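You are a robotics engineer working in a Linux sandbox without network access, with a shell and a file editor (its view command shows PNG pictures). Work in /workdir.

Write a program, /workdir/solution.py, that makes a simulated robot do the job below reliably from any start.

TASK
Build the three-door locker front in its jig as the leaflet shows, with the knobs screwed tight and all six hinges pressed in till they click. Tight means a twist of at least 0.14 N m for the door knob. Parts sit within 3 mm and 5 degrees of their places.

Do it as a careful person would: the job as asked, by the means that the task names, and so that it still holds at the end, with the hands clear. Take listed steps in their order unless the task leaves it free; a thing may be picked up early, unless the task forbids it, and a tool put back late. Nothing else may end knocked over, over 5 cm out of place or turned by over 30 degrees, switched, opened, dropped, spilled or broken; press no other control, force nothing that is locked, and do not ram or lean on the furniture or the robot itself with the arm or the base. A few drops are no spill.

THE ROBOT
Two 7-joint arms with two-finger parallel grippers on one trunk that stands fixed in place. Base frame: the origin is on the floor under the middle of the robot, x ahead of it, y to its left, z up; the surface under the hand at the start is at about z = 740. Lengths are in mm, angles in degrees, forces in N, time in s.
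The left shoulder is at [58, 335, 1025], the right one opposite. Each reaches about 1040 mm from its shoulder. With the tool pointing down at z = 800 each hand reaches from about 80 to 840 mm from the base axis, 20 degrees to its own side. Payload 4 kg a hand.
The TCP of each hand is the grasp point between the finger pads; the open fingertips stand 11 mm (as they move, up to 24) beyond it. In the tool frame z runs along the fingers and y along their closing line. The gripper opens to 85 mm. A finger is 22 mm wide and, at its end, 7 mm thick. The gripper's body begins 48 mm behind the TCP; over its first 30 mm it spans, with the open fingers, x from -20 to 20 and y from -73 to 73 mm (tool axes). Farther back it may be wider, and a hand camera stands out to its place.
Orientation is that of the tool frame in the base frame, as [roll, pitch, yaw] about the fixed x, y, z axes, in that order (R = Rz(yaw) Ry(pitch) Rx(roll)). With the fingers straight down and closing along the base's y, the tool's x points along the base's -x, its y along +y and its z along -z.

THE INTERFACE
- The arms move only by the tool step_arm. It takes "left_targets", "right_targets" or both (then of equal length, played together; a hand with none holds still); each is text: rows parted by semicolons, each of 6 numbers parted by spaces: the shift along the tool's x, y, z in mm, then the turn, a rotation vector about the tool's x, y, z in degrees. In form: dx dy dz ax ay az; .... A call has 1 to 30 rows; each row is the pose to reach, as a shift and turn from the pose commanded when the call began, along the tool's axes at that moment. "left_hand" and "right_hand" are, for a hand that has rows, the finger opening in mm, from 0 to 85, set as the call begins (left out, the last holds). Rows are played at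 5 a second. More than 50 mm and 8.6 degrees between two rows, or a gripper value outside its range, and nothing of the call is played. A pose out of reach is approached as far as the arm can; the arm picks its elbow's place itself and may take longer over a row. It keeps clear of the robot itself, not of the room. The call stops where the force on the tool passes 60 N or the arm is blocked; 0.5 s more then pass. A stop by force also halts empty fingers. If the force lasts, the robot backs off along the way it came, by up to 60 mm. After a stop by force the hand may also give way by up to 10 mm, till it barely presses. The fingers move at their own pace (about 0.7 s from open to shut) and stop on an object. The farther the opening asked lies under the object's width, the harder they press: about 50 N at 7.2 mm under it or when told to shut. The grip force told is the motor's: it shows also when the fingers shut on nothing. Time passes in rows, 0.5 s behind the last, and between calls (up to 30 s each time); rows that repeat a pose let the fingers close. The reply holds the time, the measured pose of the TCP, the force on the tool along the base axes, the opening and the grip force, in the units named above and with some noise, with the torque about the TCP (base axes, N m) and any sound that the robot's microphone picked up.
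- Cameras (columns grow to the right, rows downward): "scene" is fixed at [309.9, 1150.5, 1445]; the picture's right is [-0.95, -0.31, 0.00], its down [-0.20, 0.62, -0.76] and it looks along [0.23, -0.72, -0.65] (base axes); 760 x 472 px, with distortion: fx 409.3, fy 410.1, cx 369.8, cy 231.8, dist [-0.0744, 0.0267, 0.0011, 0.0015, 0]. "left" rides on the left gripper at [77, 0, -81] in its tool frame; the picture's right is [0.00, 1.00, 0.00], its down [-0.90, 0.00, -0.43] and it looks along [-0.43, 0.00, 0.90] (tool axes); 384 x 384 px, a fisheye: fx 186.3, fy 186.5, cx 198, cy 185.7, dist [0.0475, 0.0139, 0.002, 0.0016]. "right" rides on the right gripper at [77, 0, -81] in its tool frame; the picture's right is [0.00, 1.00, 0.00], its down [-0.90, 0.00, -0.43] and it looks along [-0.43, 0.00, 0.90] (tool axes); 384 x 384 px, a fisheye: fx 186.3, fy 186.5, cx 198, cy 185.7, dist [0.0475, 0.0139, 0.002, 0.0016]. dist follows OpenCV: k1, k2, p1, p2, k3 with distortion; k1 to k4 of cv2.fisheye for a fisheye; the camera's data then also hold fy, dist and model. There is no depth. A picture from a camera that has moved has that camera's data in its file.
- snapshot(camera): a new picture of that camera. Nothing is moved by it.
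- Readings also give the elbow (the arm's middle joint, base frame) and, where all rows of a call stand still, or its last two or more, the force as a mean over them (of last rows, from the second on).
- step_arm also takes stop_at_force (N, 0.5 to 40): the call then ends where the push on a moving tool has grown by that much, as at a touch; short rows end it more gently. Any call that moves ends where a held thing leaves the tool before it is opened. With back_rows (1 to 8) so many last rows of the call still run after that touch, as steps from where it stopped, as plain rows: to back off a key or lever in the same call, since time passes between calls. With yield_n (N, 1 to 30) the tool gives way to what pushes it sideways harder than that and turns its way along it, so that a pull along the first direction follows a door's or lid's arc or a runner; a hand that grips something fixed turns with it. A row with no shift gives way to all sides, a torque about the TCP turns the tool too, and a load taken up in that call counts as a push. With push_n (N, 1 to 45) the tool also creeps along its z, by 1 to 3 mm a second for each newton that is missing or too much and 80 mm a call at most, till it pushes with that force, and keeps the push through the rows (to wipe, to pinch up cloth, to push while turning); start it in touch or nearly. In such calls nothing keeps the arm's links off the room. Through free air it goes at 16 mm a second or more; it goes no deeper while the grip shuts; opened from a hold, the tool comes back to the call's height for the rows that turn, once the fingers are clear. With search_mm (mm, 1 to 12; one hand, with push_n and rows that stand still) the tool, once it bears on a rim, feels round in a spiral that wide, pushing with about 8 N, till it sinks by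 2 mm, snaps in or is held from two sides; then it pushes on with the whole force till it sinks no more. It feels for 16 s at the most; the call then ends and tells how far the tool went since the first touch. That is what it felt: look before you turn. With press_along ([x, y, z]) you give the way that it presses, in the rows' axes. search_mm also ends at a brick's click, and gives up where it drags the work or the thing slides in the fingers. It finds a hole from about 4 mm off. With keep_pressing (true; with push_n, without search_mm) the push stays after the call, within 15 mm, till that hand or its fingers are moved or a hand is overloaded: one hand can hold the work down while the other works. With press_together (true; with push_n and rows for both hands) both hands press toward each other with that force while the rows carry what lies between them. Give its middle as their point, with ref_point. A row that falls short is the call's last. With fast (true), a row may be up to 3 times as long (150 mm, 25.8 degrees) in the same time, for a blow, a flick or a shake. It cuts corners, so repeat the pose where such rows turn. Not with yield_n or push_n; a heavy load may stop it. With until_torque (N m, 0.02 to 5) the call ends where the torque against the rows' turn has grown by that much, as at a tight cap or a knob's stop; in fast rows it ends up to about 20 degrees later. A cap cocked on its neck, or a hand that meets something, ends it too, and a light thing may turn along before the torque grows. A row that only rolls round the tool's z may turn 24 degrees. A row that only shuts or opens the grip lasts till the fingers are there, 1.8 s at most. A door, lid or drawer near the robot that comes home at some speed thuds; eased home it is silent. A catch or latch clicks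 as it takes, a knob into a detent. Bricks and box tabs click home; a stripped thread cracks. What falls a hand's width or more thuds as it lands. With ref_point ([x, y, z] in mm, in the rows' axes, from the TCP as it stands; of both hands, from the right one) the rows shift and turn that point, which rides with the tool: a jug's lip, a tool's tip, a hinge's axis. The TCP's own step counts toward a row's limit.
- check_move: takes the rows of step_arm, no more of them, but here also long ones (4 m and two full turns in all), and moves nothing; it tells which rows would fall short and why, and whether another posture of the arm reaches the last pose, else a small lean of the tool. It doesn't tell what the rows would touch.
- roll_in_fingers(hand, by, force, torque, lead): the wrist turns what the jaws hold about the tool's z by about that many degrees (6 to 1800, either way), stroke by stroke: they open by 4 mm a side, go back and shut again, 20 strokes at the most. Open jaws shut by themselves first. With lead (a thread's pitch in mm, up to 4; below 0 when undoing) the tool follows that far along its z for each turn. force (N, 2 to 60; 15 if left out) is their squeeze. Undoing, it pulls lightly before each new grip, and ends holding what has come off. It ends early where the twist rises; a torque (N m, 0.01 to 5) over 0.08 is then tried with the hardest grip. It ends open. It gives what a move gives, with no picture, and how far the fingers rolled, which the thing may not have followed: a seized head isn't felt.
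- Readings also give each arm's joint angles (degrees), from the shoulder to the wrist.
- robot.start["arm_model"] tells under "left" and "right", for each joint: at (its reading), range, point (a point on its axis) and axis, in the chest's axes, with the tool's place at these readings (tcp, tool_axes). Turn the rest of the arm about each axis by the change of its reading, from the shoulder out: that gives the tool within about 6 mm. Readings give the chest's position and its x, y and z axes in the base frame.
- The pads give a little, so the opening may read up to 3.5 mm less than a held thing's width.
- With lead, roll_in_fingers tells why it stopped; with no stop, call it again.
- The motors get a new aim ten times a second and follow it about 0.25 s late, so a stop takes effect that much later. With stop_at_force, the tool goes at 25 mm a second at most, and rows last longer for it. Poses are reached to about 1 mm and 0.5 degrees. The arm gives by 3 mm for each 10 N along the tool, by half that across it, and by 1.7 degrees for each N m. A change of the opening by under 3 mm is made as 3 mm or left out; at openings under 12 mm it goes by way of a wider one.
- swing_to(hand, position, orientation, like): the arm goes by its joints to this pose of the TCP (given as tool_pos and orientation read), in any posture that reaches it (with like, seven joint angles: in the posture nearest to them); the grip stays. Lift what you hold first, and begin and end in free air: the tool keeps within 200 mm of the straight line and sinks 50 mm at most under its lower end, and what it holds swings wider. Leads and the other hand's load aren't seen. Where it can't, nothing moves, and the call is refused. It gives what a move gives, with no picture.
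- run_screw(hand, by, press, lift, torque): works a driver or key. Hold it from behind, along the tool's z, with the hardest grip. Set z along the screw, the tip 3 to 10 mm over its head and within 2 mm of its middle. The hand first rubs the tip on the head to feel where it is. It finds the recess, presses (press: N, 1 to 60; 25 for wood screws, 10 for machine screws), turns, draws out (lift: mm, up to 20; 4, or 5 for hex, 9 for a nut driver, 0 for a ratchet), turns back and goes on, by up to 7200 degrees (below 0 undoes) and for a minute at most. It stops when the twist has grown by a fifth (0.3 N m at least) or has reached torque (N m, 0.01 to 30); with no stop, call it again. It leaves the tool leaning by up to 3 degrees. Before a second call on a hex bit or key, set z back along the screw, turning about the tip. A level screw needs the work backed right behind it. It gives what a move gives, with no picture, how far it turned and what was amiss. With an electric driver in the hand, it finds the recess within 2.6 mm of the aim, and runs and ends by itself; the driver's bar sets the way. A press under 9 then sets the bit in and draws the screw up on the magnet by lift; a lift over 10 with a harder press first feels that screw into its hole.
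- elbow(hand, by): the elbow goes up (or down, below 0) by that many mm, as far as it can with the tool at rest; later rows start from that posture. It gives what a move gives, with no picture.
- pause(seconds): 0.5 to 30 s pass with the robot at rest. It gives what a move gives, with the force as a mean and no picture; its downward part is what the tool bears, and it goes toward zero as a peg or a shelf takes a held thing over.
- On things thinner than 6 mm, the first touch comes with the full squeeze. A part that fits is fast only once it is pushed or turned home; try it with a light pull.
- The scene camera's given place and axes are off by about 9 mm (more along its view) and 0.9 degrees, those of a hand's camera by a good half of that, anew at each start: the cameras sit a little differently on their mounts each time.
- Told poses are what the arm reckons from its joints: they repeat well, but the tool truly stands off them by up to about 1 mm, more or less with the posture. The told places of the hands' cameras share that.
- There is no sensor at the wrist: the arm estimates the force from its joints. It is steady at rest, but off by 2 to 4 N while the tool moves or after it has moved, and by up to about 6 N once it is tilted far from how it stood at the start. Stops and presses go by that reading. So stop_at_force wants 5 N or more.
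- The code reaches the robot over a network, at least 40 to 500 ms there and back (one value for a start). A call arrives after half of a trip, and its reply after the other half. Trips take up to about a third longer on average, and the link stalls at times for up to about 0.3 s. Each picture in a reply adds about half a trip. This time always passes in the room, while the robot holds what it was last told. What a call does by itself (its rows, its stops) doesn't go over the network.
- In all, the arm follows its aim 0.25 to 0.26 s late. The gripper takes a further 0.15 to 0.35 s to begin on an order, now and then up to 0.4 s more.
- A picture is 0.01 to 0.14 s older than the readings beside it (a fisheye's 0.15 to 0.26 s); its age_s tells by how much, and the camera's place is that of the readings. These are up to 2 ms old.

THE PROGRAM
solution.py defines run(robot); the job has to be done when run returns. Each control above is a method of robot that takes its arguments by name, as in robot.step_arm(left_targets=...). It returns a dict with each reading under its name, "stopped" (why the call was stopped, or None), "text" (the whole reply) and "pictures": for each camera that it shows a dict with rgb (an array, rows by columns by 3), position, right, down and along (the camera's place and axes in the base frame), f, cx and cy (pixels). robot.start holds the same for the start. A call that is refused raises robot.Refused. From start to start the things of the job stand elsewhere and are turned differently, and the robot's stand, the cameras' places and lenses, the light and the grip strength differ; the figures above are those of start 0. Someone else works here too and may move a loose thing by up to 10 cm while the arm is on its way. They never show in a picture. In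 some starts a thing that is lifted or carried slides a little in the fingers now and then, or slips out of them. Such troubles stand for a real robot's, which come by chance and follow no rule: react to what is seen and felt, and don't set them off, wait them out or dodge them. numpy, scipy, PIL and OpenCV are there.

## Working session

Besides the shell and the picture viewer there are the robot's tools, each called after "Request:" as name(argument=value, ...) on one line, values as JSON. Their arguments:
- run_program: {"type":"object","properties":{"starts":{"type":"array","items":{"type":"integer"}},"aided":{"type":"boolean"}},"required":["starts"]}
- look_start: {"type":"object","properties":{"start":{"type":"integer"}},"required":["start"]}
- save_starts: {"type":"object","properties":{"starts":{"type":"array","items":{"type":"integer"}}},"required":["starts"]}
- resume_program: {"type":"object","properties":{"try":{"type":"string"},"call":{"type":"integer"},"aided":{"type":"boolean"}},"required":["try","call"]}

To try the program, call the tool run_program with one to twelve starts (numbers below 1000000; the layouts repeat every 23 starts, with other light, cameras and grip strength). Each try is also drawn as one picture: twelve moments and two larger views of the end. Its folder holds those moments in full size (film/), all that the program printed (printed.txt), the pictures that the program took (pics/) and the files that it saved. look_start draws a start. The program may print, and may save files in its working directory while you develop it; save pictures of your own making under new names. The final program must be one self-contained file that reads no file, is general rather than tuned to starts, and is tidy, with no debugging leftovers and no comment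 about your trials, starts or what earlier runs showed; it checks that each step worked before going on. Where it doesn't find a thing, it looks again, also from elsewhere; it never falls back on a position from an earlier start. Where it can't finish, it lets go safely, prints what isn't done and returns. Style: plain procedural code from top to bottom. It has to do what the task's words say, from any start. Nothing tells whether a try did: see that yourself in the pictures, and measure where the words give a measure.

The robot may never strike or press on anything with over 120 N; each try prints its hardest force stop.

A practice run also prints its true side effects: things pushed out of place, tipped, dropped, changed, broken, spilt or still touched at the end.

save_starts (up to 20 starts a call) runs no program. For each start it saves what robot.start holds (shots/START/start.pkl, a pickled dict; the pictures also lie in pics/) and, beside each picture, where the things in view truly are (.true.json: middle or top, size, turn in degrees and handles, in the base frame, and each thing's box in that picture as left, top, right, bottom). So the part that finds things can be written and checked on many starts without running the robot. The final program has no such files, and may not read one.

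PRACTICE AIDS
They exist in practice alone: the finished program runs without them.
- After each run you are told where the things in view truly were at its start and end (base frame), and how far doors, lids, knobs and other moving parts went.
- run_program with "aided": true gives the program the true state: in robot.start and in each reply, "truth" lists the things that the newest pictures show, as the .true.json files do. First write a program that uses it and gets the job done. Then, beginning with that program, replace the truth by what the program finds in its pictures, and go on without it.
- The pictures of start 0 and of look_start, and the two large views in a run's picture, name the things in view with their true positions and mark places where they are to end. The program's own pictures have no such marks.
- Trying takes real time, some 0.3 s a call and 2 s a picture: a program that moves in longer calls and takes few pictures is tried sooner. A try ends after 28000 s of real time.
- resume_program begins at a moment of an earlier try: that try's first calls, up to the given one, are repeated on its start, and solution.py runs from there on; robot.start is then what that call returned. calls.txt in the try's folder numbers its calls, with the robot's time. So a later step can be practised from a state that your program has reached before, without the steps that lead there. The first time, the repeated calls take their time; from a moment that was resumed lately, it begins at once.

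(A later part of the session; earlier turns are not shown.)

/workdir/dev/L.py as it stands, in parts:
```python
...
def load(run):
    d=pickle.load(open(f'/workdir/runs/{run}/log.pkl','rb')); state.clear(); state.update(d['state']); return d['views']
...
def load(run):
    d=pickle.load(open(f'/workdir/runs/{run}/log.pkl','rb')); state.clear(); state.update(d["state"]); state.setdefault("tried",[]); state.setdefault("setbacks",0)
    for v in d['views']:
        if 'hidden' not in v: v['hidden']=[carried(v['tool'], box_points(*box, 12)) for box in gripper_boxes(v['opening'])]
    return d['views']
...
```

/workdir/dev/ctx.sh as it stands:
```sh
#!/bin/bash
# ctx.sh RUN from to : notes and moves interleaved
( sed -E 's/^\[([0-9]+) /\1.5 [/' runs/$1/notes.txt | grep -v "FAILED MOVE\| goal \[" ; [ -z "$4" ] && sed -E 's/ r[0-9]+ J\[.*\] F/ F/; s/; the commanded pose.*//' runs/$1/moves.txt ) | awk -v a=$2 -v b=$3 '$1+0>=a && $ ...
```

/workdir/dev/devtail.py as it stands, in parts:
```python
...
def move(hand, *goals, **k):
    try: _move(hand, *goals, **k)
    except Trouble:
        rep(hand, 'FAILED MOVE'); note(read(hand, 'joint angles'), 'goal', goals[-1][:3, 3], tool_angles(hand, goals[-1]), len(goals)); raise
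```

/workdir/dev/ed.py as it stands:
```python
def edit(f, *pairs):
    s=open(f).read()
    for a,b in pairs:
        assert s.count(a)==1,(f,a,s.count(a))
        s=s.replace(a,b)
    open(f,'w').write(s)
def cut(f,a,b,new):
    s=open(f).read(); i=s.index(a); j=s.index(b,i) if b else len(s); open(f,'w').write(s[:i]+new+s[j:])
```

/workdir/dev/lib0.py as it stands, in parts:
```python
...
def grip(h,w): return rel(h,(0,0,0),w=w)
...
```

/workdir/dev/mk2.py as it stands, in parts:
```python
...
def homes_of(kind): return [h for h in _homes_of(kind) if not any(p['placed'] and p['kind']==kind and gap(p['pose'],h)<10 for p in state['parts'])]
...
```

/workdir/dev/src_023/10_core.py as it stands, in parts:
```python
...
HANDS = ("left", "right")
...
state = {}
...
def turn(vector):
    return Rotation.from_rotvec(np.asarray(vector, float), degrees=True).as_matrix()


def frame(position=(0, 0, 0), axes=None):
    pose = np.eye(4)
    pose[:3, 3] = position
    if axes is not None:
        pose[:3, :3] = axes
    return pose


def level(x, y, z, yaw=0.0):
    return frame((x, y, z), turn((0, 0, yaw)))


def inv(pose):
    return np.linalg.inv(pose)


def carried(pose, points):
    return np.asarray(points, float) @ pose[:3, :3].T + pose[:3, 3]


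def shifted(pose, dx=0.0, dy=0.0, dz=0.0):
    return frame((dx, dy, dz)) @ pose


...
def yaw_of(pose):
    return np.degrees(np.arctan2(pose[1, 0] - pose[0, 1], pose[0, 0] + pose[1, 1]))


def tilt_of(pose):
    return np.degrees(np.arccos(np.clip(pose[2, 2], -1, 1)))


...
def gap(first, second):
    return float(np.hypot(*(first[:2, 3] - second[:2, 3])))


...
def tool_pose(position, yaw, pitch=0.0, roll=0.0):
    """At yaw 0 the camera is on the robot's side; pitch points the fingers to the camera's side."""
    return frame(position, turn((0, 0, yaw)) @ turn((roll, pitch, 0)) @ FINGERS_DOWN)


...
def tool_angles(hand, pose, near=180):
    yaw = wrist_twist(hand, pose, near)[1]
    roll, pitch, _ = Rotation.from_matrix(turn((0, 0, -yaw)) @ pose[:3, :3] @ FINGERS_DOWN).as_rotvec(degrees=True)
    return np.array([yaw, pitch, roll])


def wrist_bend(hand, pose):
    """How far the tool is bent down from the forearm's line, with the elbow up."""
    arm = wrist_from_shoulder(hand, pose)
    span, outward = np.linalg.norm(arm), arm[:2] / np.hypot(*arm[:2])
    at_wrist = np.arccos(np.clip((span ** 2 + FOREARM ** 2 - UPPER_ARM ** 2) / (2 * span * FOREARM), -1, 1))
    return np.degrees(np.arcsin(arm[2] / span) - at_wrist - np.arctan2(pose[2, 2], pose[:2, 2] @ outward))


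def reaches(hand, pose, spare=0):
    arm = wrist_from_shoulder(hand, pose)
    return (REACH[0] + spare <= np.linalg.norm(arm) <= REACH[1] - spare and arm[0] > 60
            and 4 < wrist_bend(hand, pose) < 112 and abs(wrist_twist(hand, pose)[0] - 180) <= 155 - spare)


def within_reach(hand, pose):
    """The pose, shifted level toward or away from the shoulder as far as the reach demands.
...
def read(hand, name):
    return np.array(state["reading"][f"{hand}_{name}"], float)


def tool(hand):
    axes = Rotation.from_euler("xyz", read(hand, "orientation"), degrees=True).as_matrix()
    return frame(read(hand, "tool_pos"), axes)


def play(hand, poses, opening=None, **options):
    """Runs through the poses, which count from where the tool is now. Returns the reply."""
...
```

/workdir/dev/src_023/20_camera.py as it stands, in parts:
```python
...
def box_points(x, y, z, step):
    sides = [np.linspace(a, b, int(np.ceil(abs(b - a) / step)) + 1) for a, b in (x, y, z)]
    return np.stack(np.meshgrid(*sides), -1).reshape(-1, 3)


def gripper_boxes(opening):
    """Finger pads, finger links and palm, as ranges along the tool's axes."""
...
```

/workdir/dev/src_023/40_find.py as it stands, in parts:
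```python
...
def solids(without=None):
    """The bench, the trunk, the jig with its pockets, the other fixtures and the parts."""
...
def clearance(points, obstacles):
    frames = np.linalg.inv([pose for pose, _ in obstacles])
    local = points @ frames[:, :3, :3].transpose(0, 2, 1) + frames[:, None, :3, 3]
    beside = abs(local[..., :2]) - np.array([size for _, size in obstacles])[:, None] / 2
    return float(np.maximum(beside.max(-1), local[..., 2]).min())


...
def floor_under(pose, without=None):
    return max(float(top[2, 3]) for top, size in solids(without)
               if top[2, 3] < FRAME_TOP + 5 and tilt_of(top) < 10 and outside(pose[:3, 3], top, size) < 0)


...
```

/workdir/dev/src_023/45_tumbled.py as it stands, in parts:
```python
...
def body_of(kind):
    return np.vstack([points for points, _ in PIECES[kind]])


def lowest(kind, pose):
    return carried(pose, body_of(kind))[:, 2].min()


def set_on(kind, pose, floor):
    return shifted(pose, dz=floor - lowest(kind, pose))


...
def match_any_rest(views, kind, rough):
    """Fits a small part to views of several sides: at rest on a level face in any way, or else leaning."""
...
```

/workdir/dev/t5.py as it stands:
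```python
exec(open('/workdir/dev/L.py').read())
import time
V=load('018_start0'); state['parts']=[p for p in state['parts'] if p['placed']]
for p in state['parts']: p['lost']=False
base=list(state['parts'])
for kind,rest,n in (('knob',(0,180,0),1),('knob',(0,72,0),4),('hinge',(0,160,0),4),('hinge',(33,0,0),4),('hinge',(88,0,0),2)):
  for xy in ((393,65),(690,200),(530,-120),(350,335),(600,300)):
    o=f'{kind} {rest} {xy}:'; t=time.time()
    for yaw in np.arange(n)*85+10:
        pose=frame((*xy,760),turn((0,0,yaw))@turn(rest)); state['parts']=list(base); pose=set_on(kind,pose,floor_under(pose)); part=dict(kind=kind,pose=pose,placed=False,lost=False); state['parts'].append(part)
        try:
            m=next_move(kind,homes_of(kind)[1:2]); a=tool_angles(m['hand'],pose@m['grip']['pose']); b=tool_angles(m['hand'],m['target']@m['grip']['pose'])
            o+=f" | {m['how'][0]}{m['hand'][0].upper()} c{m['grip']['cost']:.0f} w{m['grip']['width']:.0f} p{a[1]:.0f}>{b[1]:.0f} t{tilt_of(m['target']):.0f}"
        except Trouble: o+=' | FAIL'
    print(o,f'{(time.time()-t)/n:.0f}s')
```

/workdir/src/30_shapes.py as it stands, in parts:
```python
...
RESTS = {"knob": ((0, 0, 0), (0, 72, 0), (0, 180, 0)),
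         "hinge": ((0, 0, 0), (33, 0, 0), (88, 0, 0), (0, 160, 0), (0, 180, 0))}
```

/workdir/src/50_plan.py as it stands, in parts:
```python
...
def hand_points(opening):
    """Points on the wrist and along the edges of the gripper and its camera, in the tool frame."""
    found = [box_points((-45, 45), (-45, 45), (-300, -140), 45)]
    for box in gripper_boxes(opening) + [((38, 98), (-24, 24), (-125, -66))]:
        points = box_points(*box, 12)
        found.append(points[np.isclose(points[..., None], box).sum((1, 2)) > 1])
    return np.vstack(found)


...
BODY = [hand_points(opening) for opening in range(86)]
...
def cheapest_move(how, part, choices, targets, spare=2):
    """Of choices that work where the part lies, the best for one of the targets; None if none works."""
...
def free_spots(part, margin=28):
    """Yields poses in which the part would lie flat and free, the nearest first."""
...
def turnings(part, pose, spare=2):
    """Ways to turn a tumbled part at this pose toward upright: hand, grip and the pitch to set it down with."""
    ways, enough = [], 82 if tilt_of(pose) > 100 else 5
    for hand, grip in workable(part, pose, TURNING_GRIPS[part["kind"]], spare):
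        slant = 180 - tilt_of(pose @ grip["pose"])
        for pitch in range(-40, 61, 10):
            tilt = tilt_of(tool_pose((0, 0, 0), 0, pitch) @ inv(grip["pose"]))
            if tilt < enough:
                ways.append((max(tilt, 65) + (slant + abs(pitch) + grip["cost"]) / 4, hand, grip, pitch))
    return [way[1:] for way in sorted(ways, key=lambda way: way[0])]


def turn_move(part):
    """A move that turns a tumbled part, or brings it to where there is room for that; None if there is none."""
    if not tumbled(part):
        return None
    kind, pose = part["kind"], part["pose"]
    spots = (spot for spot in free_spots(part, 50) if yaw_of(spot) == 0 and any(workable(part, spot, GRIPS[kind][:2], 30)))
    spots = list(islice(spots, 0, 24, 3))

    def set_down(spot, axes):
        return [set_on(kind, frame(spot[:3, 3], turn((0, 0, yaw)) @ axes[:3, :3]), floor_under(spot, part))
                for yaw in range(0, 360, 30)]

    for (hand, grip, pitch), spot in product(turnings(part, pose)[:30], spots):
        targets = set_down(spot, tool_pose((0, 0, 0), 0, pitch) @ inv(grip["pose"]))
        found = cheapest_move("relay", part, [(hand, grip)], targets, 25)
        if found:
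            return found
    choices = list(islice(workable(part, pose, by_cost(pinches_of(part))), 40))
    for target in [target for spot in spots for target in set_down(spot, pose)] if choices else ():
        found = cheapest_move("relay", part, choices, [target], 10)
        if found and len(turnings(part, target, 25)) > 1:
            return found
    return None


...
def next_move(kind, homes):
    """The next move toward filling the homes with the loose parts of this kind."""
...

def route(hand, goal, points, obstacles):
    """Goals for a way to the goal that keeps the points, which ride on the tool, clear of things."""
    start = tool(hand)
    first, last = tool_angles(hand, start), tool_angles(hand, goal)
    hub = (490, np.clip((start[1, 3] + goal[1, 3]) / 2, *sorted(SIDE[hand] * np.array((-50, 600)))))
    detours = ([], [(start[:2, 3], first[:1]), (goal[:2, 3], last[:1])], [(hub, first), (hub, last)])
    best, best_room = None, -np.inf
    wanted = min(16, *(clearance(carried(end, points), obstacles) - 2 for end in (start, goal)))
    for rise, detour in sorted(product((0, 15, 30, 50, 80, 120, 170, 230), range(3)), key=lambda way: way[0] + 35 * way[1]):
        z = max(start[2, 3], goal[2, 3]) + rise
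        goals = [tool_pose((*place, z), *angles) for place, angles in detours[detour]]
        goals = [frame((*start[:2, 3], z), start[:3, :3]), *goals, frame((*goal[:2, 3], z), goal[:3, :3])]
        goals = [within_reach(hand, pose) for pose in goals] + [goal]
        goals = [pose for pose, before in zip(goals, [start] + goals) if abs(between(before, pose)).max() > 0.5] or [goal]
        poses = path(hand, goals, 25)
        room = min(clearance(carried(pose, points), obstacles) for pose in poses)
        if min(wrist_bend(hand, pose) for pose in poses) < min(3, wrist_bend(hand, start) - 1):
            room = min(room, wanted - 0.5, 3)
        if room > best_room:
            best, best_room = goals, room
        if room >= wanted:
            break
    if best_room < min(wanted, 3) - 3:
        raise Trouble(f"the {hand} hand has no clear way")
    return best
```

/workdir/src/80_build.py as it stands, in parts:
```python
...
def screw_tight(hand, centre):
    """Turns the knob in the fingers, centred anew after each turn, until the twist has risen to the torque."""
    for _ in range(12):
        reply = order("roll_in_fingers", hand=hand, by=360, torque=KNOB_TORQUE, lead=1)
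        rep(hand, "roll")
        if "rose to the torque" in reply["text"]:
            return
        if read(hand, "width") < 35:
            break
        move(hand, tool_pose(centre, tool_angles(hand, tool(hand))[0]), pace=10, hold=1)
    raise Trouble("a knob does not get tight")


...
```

```bash
cd /workdir; W=200 dev/ctx.sh 024_start21 0 2000 1 | grep -v " mark "; echo; dev/ctx.sh 025_start19 0 2000 1 | grep -v " mark "
```

```text
266.5 [t639 v3] examined knob [ 558.68 -136.45] [ 556.68 -138.95 746. ] 180.00 0.84
266.5 [t639 v3] step knob relay right 19.26 [ 556.68 -138.95] [321.68 43.55] 180.00
268.5 [t644 v4] inspect knob [-0. 0. -0. 0. -0. -0.] 0.91
271.5 [t650 v4] take knob [-0.13 -0.24 0.41 -0. -0.1 -0. ] 29.6
274.5 [t659 v4] laid [ 0.36 0.2 -0.2 0.06 -0.08 -0. ]
285.5 [t678 v8] examined knob [321.68 43.55] [322.18 44.55 746. ] 180.00 0.86
285.5 [t678 v8] step knob relay right 0 [722.06 -86.46] [351.68 -73.45] 0.00
288.5 [t688 v9] inspect knob [1.94 0.12 0. 0. 0. 0. ] 0.66
291.5 [t694 v9] take knob [ 0.1 -0.28 -0.4 -0.5 0.2 0.1 ] 29.6
294.5 [t704 v9] laid [ 0.37 0.24 0.8 -0. -0.1 -0.1 ]
296.5 [t707 v9] step knob fit left 0 [351.92 -73.82] [504.18 260.5 ] 0.00
299.5 [t715 v10] stud [0.35 0.65 0. ] 0.92
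301.5 [t719 v11] inspect knob [-1.65 0.74 0. 0. 0. 0. ] 0.82
304.5 [t725 v11] take knob [ 0.03 -0.22 -0.1 0.3 -0.2 0.2 ] 29.6
309.5 [t735 v11] down [ 0.29 0.27 9.7 -0.05 -0.09 -0.16]
310.5 [t752 v11] search [ 2.78 0.75 4.2 0.31 -0.06 -0.06]
311.5 [t774 v11] roll [505.6, 258.3, 803.7] [179.6, 0.0, 149.7] F [0.8, -1.6, -0.9] M [0.23, 0.09, 0.12] w 43.20 ['fingers rolled: 360.0', 'strokes: 3']
318.5 [t831 v11] roll [503.3, 260.6, 800.1] [180.0, -0.2, -30.3] F [0.2, 0.0, 0.3] M [0.08, -0.1, 0.05] w 42.30 ['fingers rolled: 360.0', 'strokes: 3']
320.5 [t855 v11] roll [503.5, 261.6, 798.2] [179.7, 0.1, 150.0] F [0.7, 0.3, 0.0] M [-0.07, -0.18, 0.03] w 42.30 ['fingers rolled: 360.0', 'strokes: 3']
327.5 [t911 v11] roll [503.8, 261.5, 799.4] [-179.8, 0.0, -29.9] F [0.0, 0.3, -0.1] M [0.08, -0.16, 0.02] w 42.30 ['fingers rolled: 360.0', 'strokes: 3']
329.5 [t935 v11] roll [504.1, 262.0, 798.6] [-179.7, 0.1, 150.0] F [0.2, -1.0, -0.8] M [0.24, -0.11, 0.21] w 42.30 ['fingers rolled: 360.0', 'strokes: 3']
336.5 [t991 v11] roll [503.7, 261.6, 799.1] [179.6, 0.1, -30.1] F [0.3, -0.6, -1.0] M [0.1, -0.08, 0.08] w 42.30 ['fingers rolled: 360.0', 'strokes: 3']
338.5 [t1005 v11] roll [504.1, 261.9, 800.3] [179.9, -0.1, -38.6] F [0.0, -1.2, 0.2] M [0.09, -0.17, 0.16] w 42.90 ['fingers rolled: 2.0', 'strokes: 2', 'stopped: the twist at the wrist rose to the to
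342.5 [t1009 v12] verify knob [-0.25 -0.98 0.88 0. 0. 0. ] 0.99
342.5 [t1009 v12] step knob relay right 55.50 [322.18 44.55] [321.68 43.55] 80.00
345.5 [t1022 v12] SETBACK the right hand did not get where it was sent (out of reach)
355.5 [t1040 v16] examined knob [321.68 43.55] [322.18 44.55 746. ] 180.00 0.86
355.5 [t1040 v16] step knob relay left 55.50 [322.18 44.55] [321.68 43.55] 80.00
357.5 [t1048 v17] inspect knob [-0. -0. 0. -0. 0. 0.] 0.82
359.5 [t1052 v17] SETBACK the fingers met something at a knob
369.5 [t1066 v21] examined knob [321.68 43.55] [322.18 44.55 746. ] 180.00 0.86
369.5 [t1066 v21] step knob relay right 55.50 [322.18 44.55] [321.68 43.55] 80.00
372.5 [t1080 v22] inspect knob [ 0. 0. 0. 0. -0. -0.] 0.82
374.5 [t1084 v22] SETBACK the fingers met something at a knob
385.5 [t1105 v26] examined knob [321.68 43.55] [322.18 44.55 746. ] 180.00 0.87
385.5 [t1105 v26] step knob relay right 55.50 [322.18 44.55] [321.68 43.55] 80.00
388.5 [t1118 v27] inspect knob [-0. -0. 0. -0. 0. 0.] 0.86
391.5 [t1124 v27] take knob [ 0.28 -0.14 0. -0. -0.1 0. ] 29.6
394.5 [t1134 v27] laid [-0.61 0.07 0.11 -0.05 0.31 0.04]
406.5 [t1156 v31] examined knob [318.68 52.55] [319.68 49.05 755.22] 72.00 0.78
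406.5 [t1156 v31] step knob relay right 22 [319.68 49.05] [321.68 43.55] 0.00
409.5 [t1168 v32] inspect knob [ 0. 0. 0. 0. -0. 0.] 0.82
412.5 [t1174 v32] take knob [ 0.03 0.44 -0.9 -0.26 -0.3 0.14] 29.6
415.5 [t1183 v32] laid [ 0.26 -0.5 -2.55 -0.09 0.1 0.03]
426.5 [t1203 v36] examined knob [321.68 43.55] [322.18 43.55 760. ] 0.00 0.82
426.5 [t1203 v36] step knob fit left 0 [322.18 43.55] [503.98 456.5 ] 0.00
428.5 [t1207 v37] stud [-0.54 0.6 0. ] 0.91
430.5 [t1211 v38] inspect knob [-0.1 0.59 0. 0. 0. -0. ] 0.74
433.5 [t1217 v38] take knob [-0.28 -0.13 -0.8 0.3 -0.2 -0.1 ] 29.9
439.5 [t1229 v38] down [ 0.33 0.3 9.1 0.17 -0.1 -0.06]
440.5 [t1246 v38] search [ 1.23 -0.63 3.5 0.76 1.3 -0.66]
441.5 [t1270 v38] roll [505.0, 457.9, 803.7] [-179.6, -0.9, 179.3] F [0.1, -0.4, -0.9] M [0.02, -0.17, 0.07] w 43.20 ['fingers rolled: 360.0', 'strokes: 3']
448.5 [t1326 v38] roll [503.2, 458.1, 799.1] [-179.7, 0.0, -0.8] F [0.7, 0.0, 0.6] M [-0.03, -0.17, 0.17] w 42.30 ['fingers rolled: 360.0', 'strokes: 3']
450.5 [t1351 v38] roll [503.6, 456.8, 799.1] [179.7, 0.1, 179.1] F [1.0, -0.9, -0.9] M [0.19, -0.06, 0.09] w 42.30 ['fingers rolled: 360.0', 'strokes: 3']
457.5 [t1407 v38] roll [502.4, 456.5, 798.6] [-179.8, 0.0, -0.8] F [1.0, 0.0, -0.3] M [0.0, -0.14, 0.01] w 42.30 ['fingers rolled: 360.0', 'strokes: 3']
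459.5 [t1432 v38] roll [502.0, 458.0, 799.4] [-179.8, 0.1, 179.5] F [0.9, -1.3, -0.1] M [0.21, -0.11, 0.05] w 42.30 ['fingers rolled: 360.0', 'strokes: 3']
466.5 [t1488 v38] roll [503.5, 457.5, 800.1] [-179.8, 0.0, -0.6] F [0.8, 0.4, 0.4] M [-0.06, -0.03, 0.14] w 42.30 ['fingers rolled: 360.0', 'strokes: 3']
468.5 [t1501 v38] roll [503.5, 457.6, 800.3] [-179.8, 0.0, -6.8] F [0.3, -0.3, -0.7] M [0.18, -0.14, -0.08] w 42.90 ['fingers rolled: 2.0', 'strokes: 2', 'stopped: the twist at the wrist rose to the t
472.5 [t1505 v39] verify knob [0.19 0.31 1.08 0. 0. 0. ] 0.99

566.5 [t1694 v3] examined hinge [352.51 861.97] [352.01 861.47 747.98] 180.00 0.87
566.5 [t1694 v3] step hinge relay left 21.50 [352.01 861.47] [352.51 861.97] 180.00
568.5 [t1701 v4] inspect hinge [ 0. -0. 0. 0. 0. 0.] 0.86
571.5 [t1707 v4] take hinge [-0.46 0.95 -0.41 -0.1 0. -0.2 ] 32.0
574.5 [t1713 v4] laid [-0.01 -0.4 0. 0.1 0. -0.2 ]
584.5 [t1724 v8] examined hinge [352.51 861.97] [352.51 861.47 747.98] 180.00 0.86
584.5 [t1724 v8] step hinge relay left 21.50 [352.51 861.47] [352.51 861.97] 180.00
586.5 [t1731 v9] inspect hinge [0. 0. 0. 0. 0. 0.] 0.87
589.5 [t1737 v9] take hinge [ 0.1 0.51 -0.61 0.1 -0. -0.1 ] 32.0
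592.5 [t1744 v9] laid [-0.41 0.37 0.2 0.1 -0. -0.1 ]
602.5 [t1754 v13] examined hinge [352.51 861.97] [353.01 861.97 747.98] 180.00 0.86
602.5 [t1754 v13] step hinge relay left 21.50 [353.01 861.97] [352.51 861.97] 180.00
604.5 [t1761 v14] inspect hinge [0. 0. 0. 0. 0. 0.] 0.86
607.5 [t1767 v14] take hinge [ 0.42 0.67 -0.91 -0.1 0.1 0.3 ] 32.0
610.5 [t1773 v14] laid [0.27 0.31 0.1 0.4 0.2 0.3 ]
620.5 [t1784 v18] examined hinge [352.51 861.97] [360.51 861.97 755.99] 88.00 0.36
640.5 [t1818 v27] examined hinge [316.51 888.97] [309.51 895.47 747.98] 180.00 0.86
640.5 [t1818 v27] step hinge relay left 41 [309.51 895.47] [352.51 861.97] 80.00
642.5 [t1827 v28] inspect hinge [ 0. 0. 0. -0. 0. -0.] 0.82
645.5 [t1832 v28] take hinge [-0.25 -0.26 0.41 -0.03 -0.2 0.25] 42.2
648.5 [t1842 v28] laid [ 0.48 -0.71 -0.42 0.1 -0.15 0.1 ]
658.5 [t1855 v32] edged [-0.19 -0.08 0.61 3.05 0.89 -0.22] 0.85
658.5 [t1855 v32] examined hinge [331.51 873.97] [328.76 874.34 751.05] 36.06 0.87
658.5 [t1855 v32] step hinge fit left 4 [328.76 874.34] [624.92 504. ] 0.00
662.5 [t1865 v34] inspect hinge [-0. 0. 0. -0. 0. -0.] 0.80
665.5 [t1871 v34] take hinge [ 1.04 -0.03 -0.45 -0.14 0.05 0. ] 42.2
667.5 [t1878 v34] SETBACK the left hand did not get where it was sent (stopped in row 21 (left hand): the held thing left the tool; the commanded pose is now the measured
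677.5 [t1889 v38] edged [ 0.87 2.23 3.07 -8.01 1.79 -1.23] 0.89
677.5 [t1889 v38] examined hinge [595.51 540.97] [600.25 538.47 778.37] 36.68 0.75
677.5 [t1889 v38] step hinge fit left 4 [600.25 538.47] [624.92 504. ] 0.00
681.5 [t1897 v40] inspect hinge [ 0. 0. -0. -0. 0. -0.] 0.72
684.5 [t1903 v40] take hinge [ 0.23 0.11 -1.09 0.07 0.03 -0.2 ] 33.7
684.5 [t1903 v40] SETBACK the fingers missed a hinge
694.5 [t1915 v44] edged [ 0.52 2.13 3.39 -8.02 0.4 -1.01] 0.97
694.5 [t1915 v44] examined hinge [604.51 543.97] [606.03 544.17 778. ] 36.83 0.73
694.5 [t1915 v44] step hinge fit left 4 [606.03 544.17] [624.92 504. ] 0.00
698.5 [t1923 v46] inspect hinge [ 0. 0. -0. -0. -0. -0.] 0.70
701.5 [t1930 v46] take hinge [ 0.74 -0.05 -0.96 -0.15 0.1 -0.23] 42.2
705.5 [t1934 v47] load hinge [ 0.04 -0.53 0.15 0.91 0.25 0.46] 0.65
707.5 [t1938 v47] down [ 0.23 -0.12 0.34 -0.09 -0.15 -0.11]
707.5 [t1938 v47] askew -0.25 -0.36
711.5 [t1942 v48] verify hinge [ 0.14 -0.03 -1.6 1.32 -0.58 -0.3 ] 0.94
714.5 [t1951 v48] pressed -0.70 -2.00 [-14.4 -4.1 45.5] heard: snap
716.5 [t1954 v48] stays heard: snap
```

```bash
cd /workdir && grep -E "^(31[1-8]|34[3-5]|35[6-9]|37[1-4]|38[7-9]|390) " runs/024_start21/moves.txt | cut -c1-330 | sed 's/  */ /g'; cat > dev/t15.py <<'EOF'
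exec(open('/workdir/dev/L.py').read())
import time
V=load('025_start19')
state['parts']=[p for p in state['parts'] if not(p['kind']=='hinge' and p['pose'][1,3]>480)]
for n in (3,8,13):
    pose,s=match_any_rest(V[n-2:n+1],'hinge',level(352,862,750)); part=dict(kind='hinge',pose=pose,placed=False,lost=False); state['parts'].append(part)
    w=turnings(part,pose); print(n,yaw_of(pose@frame(axes=turn((0,180,0)))),len(w),len(turnings(part,pose,25)),[(h,tool_angles(h,pose@g['pose']).round(),p) for h,g,p in w[:3]])
    m=turn_move(part); print('  ',m['grip']['cost'],m['target'][:3,3],yaw_of(m['target']@frame(axes=turn((0,180,0)))),tilt_of(m['target']),len(turnings(part,m['target'],25)))
    state['parts'].pop()
EOF
python3 dev/t15.py
```

```text
311 t774 run/install roll l [505.6 258.3 803.7] [330. 0. 0.] r462 J[-23. 51. -53. 103. 51. 54. 157.] E[ 354. 464. 1295.] F[ 0.8 -1.6 -0.9] w43.2 ['fingers rolled: 360.0', 'strokes: 3']
312 t780 screw_tight/move step l [505.2 258.5 803. ] [29. -0. 0.] r463 J[-16. 45. -39. 103. 38. 47. 108.] E[ 340. 417. 1327.] F[-0.3 0.2 -0.2] w43.2 
313 t785 screw_tight/move step l [505.7 259.1 802.8] [89. 0. 1.] r465 J[ -7. 41. -24. 103. 23. 42. 62.] E[ 329. 369. 1346.] F[-0.2 -0.1 -0.6] w43.2 
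314 t791 screw_tight/move step l [504.7 259.7 801.5] [149. 0. 0.] r460 J[ 3. 38. -8. 104. 7. 38. 16.] E[ 318. 321. 1357.] F[ 0.9 -0.6 -1.3] w43.2 
315 t796 screw_tight/move step l [505.6 260.3 801.5] [208. -0. 0.] r462 J[ 14. 38. 9. 104. -9. 39. -29.] E[ 311. 271. 1357.] F[ 0. -0.4 -0.4] w43.2 
316 t802 screw_tight/move step l [504.1 260.5 800.7] [267. 0. 0.] r460 J[ 26. 39. 25. 105. -24. 41. -74.] E[ 304. 220. 1350.] F[ 0.7 -0.4 -0.9] w43.2 
317 t808 screw_tight/move step l [504.6 261.9 800.3] [330. -0. 0.] r460 J[ 36. 43. 42. 106. -39. 46. -123.] E[ 300. 167. 1329.] F[-0.2 0.6 0. ] w43.2 
318 t831 run/install roll l [503.3 260.6 800.1] [150. 0. 0.] r458 J[ 4. 38. -8. 105. 8. 38. 15.] E[ 318. 319. 1357.] F[0.2 0. 0.3] w42.3 ['fingers rolled: 360.0', 'strokes: 3']
343 t1015 travel/move step l [400.5 728.5 951.3] [180. -0. 0.] r574 J[-47. 34. 5. 78. -3. 69. 52.] E[ 216. 503. 1375.] F[ 0.3 0. -0.8] w69.9 
344 t1020 travel/move step r [400. -35.4 948.3] [-24. 52. -0.] r611 J[ 11. 52. -16. 69. -24. 98. 135.] E[ 384. -273. 1287.] F[2.5 0.2 3.1] w60.0 
345 t1022 travel/move step r [397.7 30. 950.3] [-6. 59. 0.] r697 J[ 20. 70. -35. 39. -11. 117. 126.] E[ 433. -205. 1173.] F[ 1.6 -1.1 -0.4] w60.0 ['right hand out of reach, approached as far as the arm can: row 3 (row 3: joint 6 at its end (1 is at the shoulder); short by 12.0 mm and 4.0 degrees)']
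356 t1048 travel/move step l [411.2 62.8 806.8] [12. 60. 0.] r657 J[ -2. 92. -77. 54. 30. 107. 114.] E[ 480. 358. 1019.] F[ 1.1 -0.6 -0.6] w60.0 
358 t1050 grasp/move step l [358. 52.4 776.3] [12. 60. 0.] r613 J[ -5. 93. -75. 67. 31. 96. 111.] E[ 478. 378. 1008.] F[ 1.8 -1.5 0.4] w44.1 
359 t1052 carry_out/grasp step l [348.7 49.7 770.4] [12. 60. 0.] r606 J[ -5. 94. -75. 69. 31. 94. 110.] E[ 477. 380. 1004.] F[ 1.7 -1.7 -0.4] w44.1 ["stopped in row 6 (left hand): the force on the tool changed by as much as was asked; the commanded pose now lies on the row's line, as far along as the tool got"]
371 t1080 travel/move step r [423. 3.4 816.6] [-22. 60. -0.] r661 J[ 9. 76. -34. 53. -11. 96. 130.] E[ 464. -275. 1127.] F[1.8 0. 0. ] w60.0 
373 t1083 grasp/move step r [356.4 30.8 775.3] [-22. 60. -0.] r616 J[ 10. 76. -34. 67. -12. 81. 132.] E[ 463. -266. 1129.] F[1.4 0.9 0.4] w44.1 
374 t1084 carry_out/grasp step r [346.6 35.2 770.3] [-22. 60. -0.] r610 J[ 10. 76. -35. 69. -12. 79. 132.] E[ 462. -264. 1130.] F[-0.9 -0.1 3.7] w44.1 ["stopped in row 6 (right hand): the force on the tool changed by as much as was asked; the commanded pose now lies on the row's line, as far along as the tool got"]
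387 t1118 travel/move step r [375.1 -10.8 796.5] [-48. 60. 0.] r516 J[ -7. 67. -34. 92. -25. 58. 134.] E[ 443. -381. 1192.] F[ 2.2 -1. 2.2] w60.0 
389 t1120 grasp/move step r [346.3 17.1 774.9] [-48. 60. 0.] r501 J[ -4. 70. -35. 95. -26. 52. 135.] E[ 451. -364. 1175.] F[ 2.5 -0.5 2.1] w44.1 
390 t1123 carry_out/grasp step r [331.2 34.2 762.4] [-48. 60. 0.] r496 J[ -2. 71. -36. 96. -27. 48. 136.] E[ 457. -353. 1164.] F[ 2.6 -0.6 2.2] w44.1 
3 59.99999999999999 6 6 [('left', array([330., -40.,   0.]), 60), ('left', array([150., -40.,  -0.]), 60), ('left', array([330., -40.,   0.]), 60)]
   21.5 [352.51 861.97 747.98] 59.99999999999999 180.0 6
8 -120.00000000000001 6 6 [('left', array([150., -40.,   0.]), 60), ('left', array([330., -40.,  -0.]), 60), ('left', array([150., -40.,   0.]), 60)]
   21.500000000000057 [352.51 861.97 747.98] -120.00000000000001 179.99999914622634 6
13 59.99999999999999 6 6 [('left', array([330., -40.,   0.]), 60), ('left', array([150., -40.,  -0.]), 60), ('left', array([330., -40.,   0.]), 60)]
   21.500000000000057 [352.51 861.97 747.98] 59.99999999999999 180.0 6
```

```bash
cd /workdir/src && cat > /tmp/p.py <<'EOF'
exec(open('/workdir/dev/ed.py').read())
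edit('50_plan.py',('''    found = [box_points((-45, 45), (-45, 45), (-300, -140), 45)]
    for box in gripper_boxes(opening) + [((38, 98), (-24, 24), (-125, -66))]:
''','''    found = [box_points((-52, 45), (-45, 45), (-300, -170), 49)]
    for box in gripper_boxes(opening) + [((38, 98), (-24, 24), (-125, -66)), ((-52, 38), (-42, 42), (-140, -78))]:
'''),
('''    spots = list(islice(spots, 0, 24, 3))
''','''    spots = list(islice(spots, 0, 90, 6))
'''),
('''        found = cheapest_move("relay", part, choices, [target], 10)
''','''        found = gap(target, pose) > 25 and cheapest_move("relay", part, choices, [target], 10)
'''),
('''def route(hand, goal''','''def raised(hand, pose, z):
    """The pose at this height, or as much lower as the wrist's bend demands."""
    higher = shifted(pose, dz=max(z - pose[2, 3], 0))
    return raised(hand, pose, z - 10) if z > pose[2, 3] and wrist_bend(hand, within_reach(hand, higher)) > 108 else higher


def route(hand, goal'''),
('''        goals = [frame((*start[:2, 3], z), start[:3, :3]), *goals, frame((*goal[:2, 3], z), goal[:3, :3])]
        goals = [within_reach(hand, pose) for pose in goals] + [goal]
''','''        goals = [within_reach(hand, pose) for pose in (raised(hand, start, z), *goals, raised(hand, goal, z))] + [goal]
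'''),
('''        if min(wrist_bend(hand, pose) for pose in poses) < min(3, wrist_bend(hand, start) - 1):
''','''        bends = [wrist_bend(hand, pose) for pose in [start] + poses]
        if min(bends) < min(3, bends[0] - 1) or max(bends) > max(112, bends[0] + 1, bends[-1] + 1):
'''))
edit('80_build.py',('''        move(hand, tool_pose(centre, tool_angles(hand, tool(hand))[0]), pace=10, hold=1)
''','''        play(hand, [tool_pose(centre, tool_angles(hand, tool(hand))[0])] * 3)
'''))
EOF
python3 /tmp/p.py; cd ..; python3 - <<'EOF'
exec(open('/workdir/dev/L.py').read())
print(len(BODY[44]))
for h,p,a,j in (('right',(397.7,30,950.3),(-6,59),117),('right',(400,-35.4,948.3),(-24,52),98),('left',(411.2,62.8,806.8),(12,60),107),('right',(533.6,-64.7,952.4),(-269,60),117),('right',(423,3.4,816.6),(-22,60),96)):
    print(wrist_bend(h,tool_pose(p,*a)),j)
EOF
grep "^293 " runs/023_start21/moves.txt | cut -c1-300; python3 dev/t15.py; timeout 500 python3 dev/t5.py
```

```text
460
129.12893132353307 117
103.71117167266695 98
108.97176513716516 107
135.32331069910413 117
106.56151735239435 96
293 t726 travel/move step r [533.6 -64.7 952.4] [-269.   60.   -1.] r719 J[  59.   75.   55.   30.    1.  117. -112.] E[ 274.   17. 1130.] F[1.7 1.4 1.8] w60.9 ['right hand out of reach, approached as far as the arm can: row 14 (row 14: joint 6 at its end (1 is at the shoulder); short by 6.0 mm and 
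3 59.99999999999999 6 6 [('left', array([330., -40.,   0.]), 60), ('left', array([150., -40.,  -0.]), 60), ('left', array([330., -40.,   0.]), 60)]
knob (0, 180, 0) (393, 65): | rL c56 w30 p60>-40 t80 2s
knob (0, 180, 0) (690, 200): | rL c19 w30 p0>0 t180 2s
knob (0, 180, 0) (530, -120): | rR c19 w30 p0>0 t180 3s
knob (0, 180, 0) (350, 335): | rL c56 w30 p60>-40 t80 1s
knob (0, 180, 0) (600, 300): | rL c56 w30 p60>-40 t80 1s
knob (0, 72, 0) (393, 65): | rL c22 w30 p42>-30 t0 | rL c36 w30 p22>-50 t0 | rR c22 w30 p32>-40 t0 | rL c36 w30 p-22>50 t0 1s
knob (0, 72, 0) (690, 200): | rL c22 w30 p-12>60 t0 | rL c42 w30 p-12>60 t0 | rR c22 w30 p-32>40 t0 | rL c42 w30 p-12>60 t0 0s
knob (0, 72, 0) (530, -120): | rR c36 w30 p-12>60 t0 | rL c22 w30 p42>-30 t0 | rR c36 w30 p22>-50 t0 | rR c22 w30 p52>-20 t0 1s
knob (0, 72, 0) (350, 335): | rL c22 w30 p-12>60 t0 | rL c22 w30 p42>-30 t0 | rR c22 w30 p-22>50 t0 | rL c22 w30 p32>-40 t0 0s
knob (0, 72, 0) (600, 300): | rL c22 w30 p-22>50 t0 | rL c22 w30 p-42>30 t0 | rL c41 w30 p22>-50 t0 | rL c22 w30 p-42>30 t0 0s
hinge (0, 160, 0) (393, 65): | rL c56 w32 p-30>60 t70 | rL c29 w33 p-0>-0 t160 | rL c41 w32 p-20>60 t80 | rL c29 w33 p0>0 t160 3s
hinge (0, 160, 0) (690, 200): | rL c25 w36 p-0>0 t160 | rL c32 w42 p0>-0 t160 | rL c22 w32 p-0>-0 t160 | rL c32 w42 p-0>-0 t160 3s
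hinge (0, 160, 0) (530, -120): | rL c32 w42 p-0>0 t160 | rL c56 w32 p-30>60 t70 | rL c30 w40 p-0>-0 t160 | rL c23 w33 p0>0 t160 3s
hinge (0, 160, 0) (350, 335): | rL c36 w32 p-20>60 t80 | rL c56 w32 p60>-40 t60 | rL c22 w32 p-0>-0 t160 | rL c56 w32 p60>-40 t60 2s
hinge (0, 160, 0) (600, 300): | rL c56 w32 p-30>60 t70 | rL c56 w32 p60>-40 t60 | rL c22 w32 p-0>-0 t160 | rL c56 w32 p60>-40 t60 3s
hinge (33, 0, 0) (393, 65): | fL c19 w42 p-18>15 t0 | fL c4 w42 p-33>0 t0 | fL c19 w42 p18>-15 t0 | fR c12 w42 p-25>8 t0 0s
hinge (33, 0, 0) (690, 200): | rL c24 w34 p-0>-0 t33 | rL c36 w42 p-13>20 t0 | rL c21 w31 p-0>-0 t33 | fL c12 w42 p25>-8 t0 2s
hinge (33, 0, 0) (530, -120): | fR c12 w42 p41>8 t0 | fR c19 w42 p-18>15 t0 | fL c4 w42 p33>0 t0 | fL c19 w42 p18>-15 t0 0s
hinge (33, 0, 0) (350, 335): | fL c4 w42 p-33>0 t0 | fL c4 w42 p-33>0 t0 | fL c4 w42 p-33>0 t0 | fR c12 w42 p-25>8 t0 0s
hinge (33, 0, 0) (600, 300): | fL c4 w42 p-33>0 t0 | fL c12 w42 p-25>8 t0 | fL c4 w42 p33>0 t0 | fL c19 w42 p18>-15 t0 0s
hinge (88, 0, 0) (393, 65): | rL c10 w21 p-0>-0 t88 | rL c36 w42 p48>-40 t0 4s
hinge (88, 0, 0) (690, 200): | rL c11 w22 p-0>-0 t88 | rL c32 w42 p-0>-0 t88 3s
hinge (88, 0, 0) (530, -120): | rR c36 w42 p48>-40 t0 | rL c10 w21 p-0>-0 t88 4s
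hinge (88, 0, 0) (350, 335): | rL c36 w42 p-38>50 t0 | rL c41 w42 p-28>60 t0 0s
hinge (88, 0, 0) (600, 300): | rL c36 w42 p58>-30 t0 | rL c41 w42 p-28>60 t0 0sTraceback (most recent call last):
  File "/workdir/dev/t15.py", line 8, in <module>
    m=turn_move(part); print('  ',m['grip']['cost'],m['target'][:3,3],yaw_of(m['target']@frame(axes=turn((0,180,0)))),tilt_of(m['target']),len(turnings(part,m['target'],25)))
                                  ~^^^^^^^^
TypeError: 'NoneType' object is not subscriptable
```

```bash
cd /workdir/src && cat > /tmp/p.py <<'EOF'
exec(open('/workdir/dev/ed.py').read())
edit('50_plan.py',('''            tilt = tilt_of(tool_pose((0, 0, 0), 0, pitch) @ inv(grip["pose"]))
            if tilt < enough:
                ways.append((max(tilt, 65) + (slant + abs(pitch) + grip["cost"]) / 4, hand, grip, pitch))
''','''            at = tool_pose((0, 0, 0), 0, pitch)
            held = at @ inv(grip["pose"])
            if tilt_of(held) < enough and carried(at, BODY[grip["opening"]])[:, 2].min() > lowest(part["kind"], held) + 0.7:
                ways.append((max(tilt_of(held), 65) + (slant + abs(pitch) + grip["cost"]) / 4, hand, grip, pitch))
'''))
EOF
python3 /tmp/p.py; cd ..; time python3 dev/t15.py; cat > dev/t16.py <<'EOF'
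"whole chains of planned moves for fallen parts, with assumed landings"
exec(open('/workdir/dev/L.py').read())
import time
rng=np.random.default_rng(int(sys.argv[3])); run,kind=sys.argv[1:3]
V=load(run); state['parts']=[p for p in state['parts'] if p['placed'] and p['kind']!='hinge' and (kind=='hinge' or p['kind']!='knob')]
base=list(state['parts']); jx,jy=state['jig'][:2,3]
def settle(pose):
    t=tilt_of(pose); rest=min(RESTS[kind],key=lambda r:abs(np.linalg.norm(r)-t))
    if kind=='hinge' and t<85: rest=(33,0,0) if rng.random()<.7 else (0,0,0)
    return rest
for n in range(int(sys.argv[4])):
    rest=RESTS[kind][rng.integers(1,len(RESTS[kind]))]; yaw=rng.uniform(0,360); state['parts']=list(base)
    while True:
        xy=(jx+rng.uniform(-260,200),jy+rng.uniform(-520,450)); pose=frame((*xy,760),turn((0,0,yaw))@turn(rest)); pose=set_on(kind,pose,floor_under(pose))
        if clearance(carried(pose,body_of(kind)),solids())>-0.1: break
    part=dict(kind=kind,pose=pose,placed=False,lost=False); state['parts'].append(part); o=f'{rest} ({xy[0]-jx:.0f},{xy[1]-jy:.0f},{floor_under(pose,part):.0f}):'; t=time.time()
    home=homes_of(kind)[rng.integers(0,3)]
    for k in range(8):
        try: m=next_move(kind,[home])
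        except Trouble: o+=' FAIL'; break
        o+=f" {m['how'][0]}{m['hand'][0].upper()}{tilt_of(m['target']):.0f}"
        if m['how']=='fit': break
        T=m['target']; r=settle(T)
        if abs(np.linalg.norm(r)-tilt_of(T))>3:
            d=T[:2,2]; y=np.degrees(np.arctan2(d[1],d[0])) if tilt_of(T)>10 else yaw_of(T)
            T=set_on(kind,frame(T[:3,3],turn((0,0,y))@turn(r)),floor_under(T,part))
        part['pose']=T
    else: o+=' LOOP'
    print(o,f'{time.time()-t:.0f}s',flush=True)
EOF
(timeout 520 python3 dev/t16.py 023_start14 knob 1 40 > /tmp/a.txt & timeout 520 python3 dev/t16.py 023_start14 hinge 2 40 > /tmp/b.txt; wait; cat /tmp/a.txt /tmp/b.txt)
```

```text
3 59.99999999999999 2 2 [('left', array([330., -40.,   0.]), 60), ('left', array([150., -40.,  -0.]), 60)]
(0, 72, 0) (-194,400,740): rL0 fL0 0s
(0, 72, 0) (-7,-493,762): rR0 fR0 0s
(0, 180, 0) (-108,245,767): rL70 rL0 fL0 1s
(0, 72, 0) (-198,-129,740): rR0 fL0 1s
(0, 180, 0) (85,-248,767): rR70 rR0 fL0 2s
(0, 72, 0) (182,183,740): rL72 rL0 fL0 2s
(0, 72, 0) (27,233,767): rL0 fL0 1s
(0, 72, 0) (-242,-7,740): rL0 fL0 1s
(0, 180, 0) (35,307,767): rL70 rL0 fL0 1s
(0, 72, 0) (126,-26,749): rL0 fL0 1s
(0, 180, 0) (-192,275,740): rL80 rL0 fL0 2s
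(0, 72, 0) (-172,258,740): rL0 fL0 1s
(0, 72, 0) (-134,-513,754): rR0 fR0 1s
(0, 180, 0) (-161,100,740): rL80 rL0 fL0 2s
(0, 180, 0) (-191,-52,740): rL80 rL0 fL0 2s
(0, 72, 0) (11,-496,762): rL0 fL0 1s
(0, 72, 0) (120,339,760): rL0 fL0 0s
(0, 72, 0) (94,-315,767): rR0 fR0 1s
(0, 180, 0) (-87,-213,767): rL70 rL0 fL0 2s
(0, 72, 0) (-78,-514,740): rR72 rL0 fL0 3s
(0, 180, 0) (-211,94,740): rL80 rL0 fL0 2s
(0, 180, 0) (41,-102,767): rL80 rL0 fL0 2s
(0, 180, 0) (-10,-330,749): rR80 rR0 fL0 2s
(0, 180, 0) (-142,-449,754): rR80 rR0 fL0 2s
(0, 180, 0) (61,-395,740): rR180 rL80 rL0 fR0 27s
(0, 72, 0) (46,-78,767): rR0 fL0 1s
(0, 72, 0) (-54,-163,767): rR0 fL0 1s
(0, 72, 0) (187,231,740): rL0 fL0 0s
(0, 72, 0) (15,370,740): rL0 fL0 0s
(0, 180, 0) (-225,-46,740): rL80 rL0 fL0 2s
(0, 180, 0) (-27,242,767): rL80 rL0 fL0 2s
(0, 180, 0) (-18,-375,740): rR180 rL80 rL0 fR0 28s
(0, 72, 0) (-203,192,740): rL72 rR0 fL0 2s
(0, 180, 0) (-153,296,740): rL80 rL0 fL0 2s
(0, 180, 0) (28,153,767): rL80 rL0 fL0 2s
(0, 180, 0) (-78,393,740): rL180 rL80 rL0 fL0 22s
(0, 180, 0) (89,-171,767): rR80 rL0 fR0 2s
(0, 180, 0) (-85,-31,767): rL70 rL0 fL0 2s
(0, 72, 0) (187,-243,740): rR0 fR0 1s
(0, 180, 0) (-164,358,740): rL80 rL0 fL0 2s
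(0, 180, 0) (115,-431,740): FAIL 3s
(88, 0, 0) (-174,-467,754): rL0 fL0 1s
(33, 0, 0) (-191,-100,740): fR0 0s
(0, 160, 0) (54,-140,767): rL160 rL60 fL0 6s
(88, 0, 0) (150,232,740): rL88 rL0 fL0 11s
(0, 180, 0) (-212,-324,740): rL180 FAIL 6s
(88, 0, 0) (22,284,767): rL0 fL0 1s
(33, 0, 0) (-19,-310,767): fL0 0s
(88, 0, 0) (63,-77,767): rR0 fR0 1s
(88, 0, 0) (188,54,740): rL88 rL0 fL0 3s
(0, 180, 0) (-181,-344,740): rL80 fL0 3s
(33, 0, 0) (123,-424,740): fR0 0s
(88, 0, 0) (25,-31,767): rL0 fL0 1s
(0, 180, 0) (24,-29,767): rL80 fL0 3s
(0, 160, 0) (-5,-479,762): FAIL 3s
(0, 180, 0) (101,-508,740): FAIL 3s
(33, 0, 0) (121,-413,740): fR0 0s
(0, 180, 0) (-237,-142,740): rL80 fL0 3s
(0, 180, 0) (-192,-316,740): rL180 FAIL 6s
(0, 180, 0) (22,-243,767): rL80 fL0 3s
(88, 0, 0) (-164,26,740): rL0 fL0 0s
(0, 160, 0) (-50,129,767): rL60 fL0 3s
(0, 180, 0) (-236,427,740): rL180 rL80 fL0 6s
(0, 180, 0) (26,-146,767): rL80 fL0 3s
(0, 160, 0) (-8,249,767): rL60 fL0 3s
(0, 180, 0) (185,-477,740): FAIL 3s
(88, 0, 0) (-8,-239,767): rL0 fL0 0s
(0, 160, 0) (-141,-68,740): rL160 rL60 fL0 6s
(0, 160, 0) (174,-283,740): FAIL 3s
(88, 0, 0) (61,-436,740): rR0 fR0 0s
(0, 180, 0) (59,345,760): rL80 fL0 3s
(0, 180, 0) (67,196,767): rL80 fL0 3s
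(0, 180, 0) (-66,-233,767): rL80 fL0 3s
(33, 0, 0) (-22,137,767): fL0 0s
(33, 0, 0) (79,336,767): fL0 0s
(0, 180, 0) (-230,284,740): rL180 rL80 fL0 6s
(0, 180, 0) (-151,-446,754): rL80 fL0 3s
(0, 160, 0) (150,-284,740): FAIL 3s
(0, 180, 0) (-172,-61,740): rL80 fL0 3s
(0, 180, 0) (-101,131,767): rL70 fL0 3sTraceback (most recent call last):
  File "/workdir/dev/t15.py", line 8, in <module>
    m=turn_move(part); print('  ',m['grip']['cost'],m['target'][:3,3],yaw_of(m['target']@frame(axes=turn((0,180,0)))),tilt_of(m['target']),len(turnings(part,m['target'],25)))
                                  ~^^^^^^^^
TypeError: 'NoneType' object is not subscriptable

real	0m5.062s
user	0m5.265s
sys	0m0.639s
```

```bash
cd /workdir && cat > dev/t17.py <<'EOF'
exec(open('/workdir/dev/L.py').read())
V=load('023_start14'); state['parts']=[p for p in state['parts'] if p['placed'] and p['kind']!='hinge']
jx,jy=state['jig'][:2,3]; print(jx,jy); kind='hinge'
pose=set_on(kind,frame((jx+101,jy-508,760),turn((0,0,20))@turn((0,180,0))),740); part=dict(kind=kind,pose=pose,placed=False,lost=False); state['parts'].append(part)
w=turnings(part,pose); print([(h,g['width'],g['cost'],tool_angles(h,pose@g['pose']).round(),p) for h,g,p in w])
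spots=[s for s in free_spots(part,50) if yaw_of(s)==0]; print(len(spots))
print([tuple(s[:2,3].round().astype(int).tolist()) for s in spots])
for pitch in (60,50,-40,-30):
  for hand in HANDS:
    ok=[]
    for s in spots:
        n=0
        for yaw in range(0,360,30):
            at=tool_pose(s[:3,3]+(0,0,8),yaw,pitch)
            n+=reaches(hand,at,25) and reaches(hand,shifted(at,dz=25),25) and clearance(carried(at,BODY[50]),solids(part)[1:])>0.6
        ok.append(n)
    print(pitch,hand,''.join(str(min(n,9)) for n in ok))
EOF
python3 dev/t17.py
```

```text
549.5284054393537 210.00733158153386
[('left', 42, 35.5, array([290., -40.,   0.]), 60), ('right', 42, 35.5, array([-70., -40.,   0.]), 60), ('right', 42, 35.5, array([-250.,  -40.,    0.]), 60)]
162
[(682, -280), (682, -319), (712, -280), (712, -319), (682, -241), (682, -358), (712, -241), (712, -358), (742, -280), (742, -319), (652, -397), (622, -397), (682, -397), (742, -241), (742, -358), (592, -397), (712, -397), (772, -280), (772, -319), (562, -397), (772, -241), (742, -397), (772, -358), (802, -280), (802, -319), (772, -202), (532, -397), (772, -397), (802, -241), (802, -358), (502, -397), (802, -202), (802, -397), (772, -163), (832, -280), (832, -319), (832, -241), (832, -358), (802, -163), (832, -202), (832, -397), (862, -280), (772, -124), (862, -319), (862, -241), (862, -358), (832, -163), (802, -124), (862, -202), (862, -397), (892, -280), (892, -319), (892, -241), (892, -358), (862, -163), (832, -124), (892, -202), (892, -397), (922, -280), (922, -319), (862, -124), (892, -163), (922, -241), (922, -358), (922, -202), (922, -397), (892, -124), (952, -280), (952, -319), (922, -163), (952, -241), (952, -358), (952, -202), (952, -397), (922, -124), (952, -163), (952, -124), (772, 500), (802, 500), (832, 500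), (862, 500), (892, 500), (922, 500), (772, 539), (802, 539), (952, 500), (832, 539), (862, 539), (892, 539), (922, 539), (772, 578), (802, 578), (952, 539), (832, 578), (862, 578), (892, 578), (922, 578), (772, 617), (952, 578), (802, 617), (832, 617), (862, 617), (892, 617), (922, 617), (712, 656), (742, 656), (772, 656), (952, 617), (802, 656), (832, 656), (862, 656), (892, 656), (922, 656), (712, 695), (742, 695), (772, 695), (952, 656), (802, 695), (832, 695), (862, 695), (892, 695), (922, 695), (712, 734), (742, 734), (952, 695), (772, 734), (802, 734), (832, 734), (862, 734), (892, 734), (922, 734), (712, 773), (742, 773), (952, 734), (772, 773), (802, 773), (832, 773), (862, 773), (892, 773), (922, 773), (652, 812), (622, 812), (682, 812), (592, 812), (712, 812), (952, 773), (562, 812), (742, 812), (532, 812), (772, 812), (502, 812), (802, 812), (472, 812), (832, 812), (442, 812), (862, 812), (412, 812), (892, 812), (382, 812), (922, 812), (352, 812), (952, 812)]
60 left 000000100000000001000000000000000000001000000000000000010000000000000000000000001100101110110220010111000210101001210001002000001101000001000111101010111220101010
60 right 343214322242322232222222222222212012121111001011110000211000111010011001010000000000000000000000000000000000000000000000000000000000000000000000000000000000000000
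50 left 122210102001020200012000022000210200002000200011000000010000000000000000000002111102212102222220222221122220212212220121212002222101102221002322203122223141404030
50 right 443334332244432332232222223222322212222211202122222212221122112212021121222220000000000000000000000000000000000000000000000000000000000000000000000000000000000000
-40 left 000000000000000000000000000000000000000000000000000000000000000000000000000002211002202100220200010210001210000001200000002000000001000000002212002020203020504050
-40 right 444424343245432432252322226222622112122210100022100000120000000000000000000000000000000000000000000000000000000000000000000000000000000000000000000000000000000000
-30 left 000000000000000000000000000000000000000000000000000000000000000000000000000002210002202000220000010000002210000002100000001000000000000000001214004040506050606080
-30 right 444434443367433942292322229212912110102110100022000000020000000000000000000000000000000000000000000000000000000000000000000000000000000000000000000000000000000000
```

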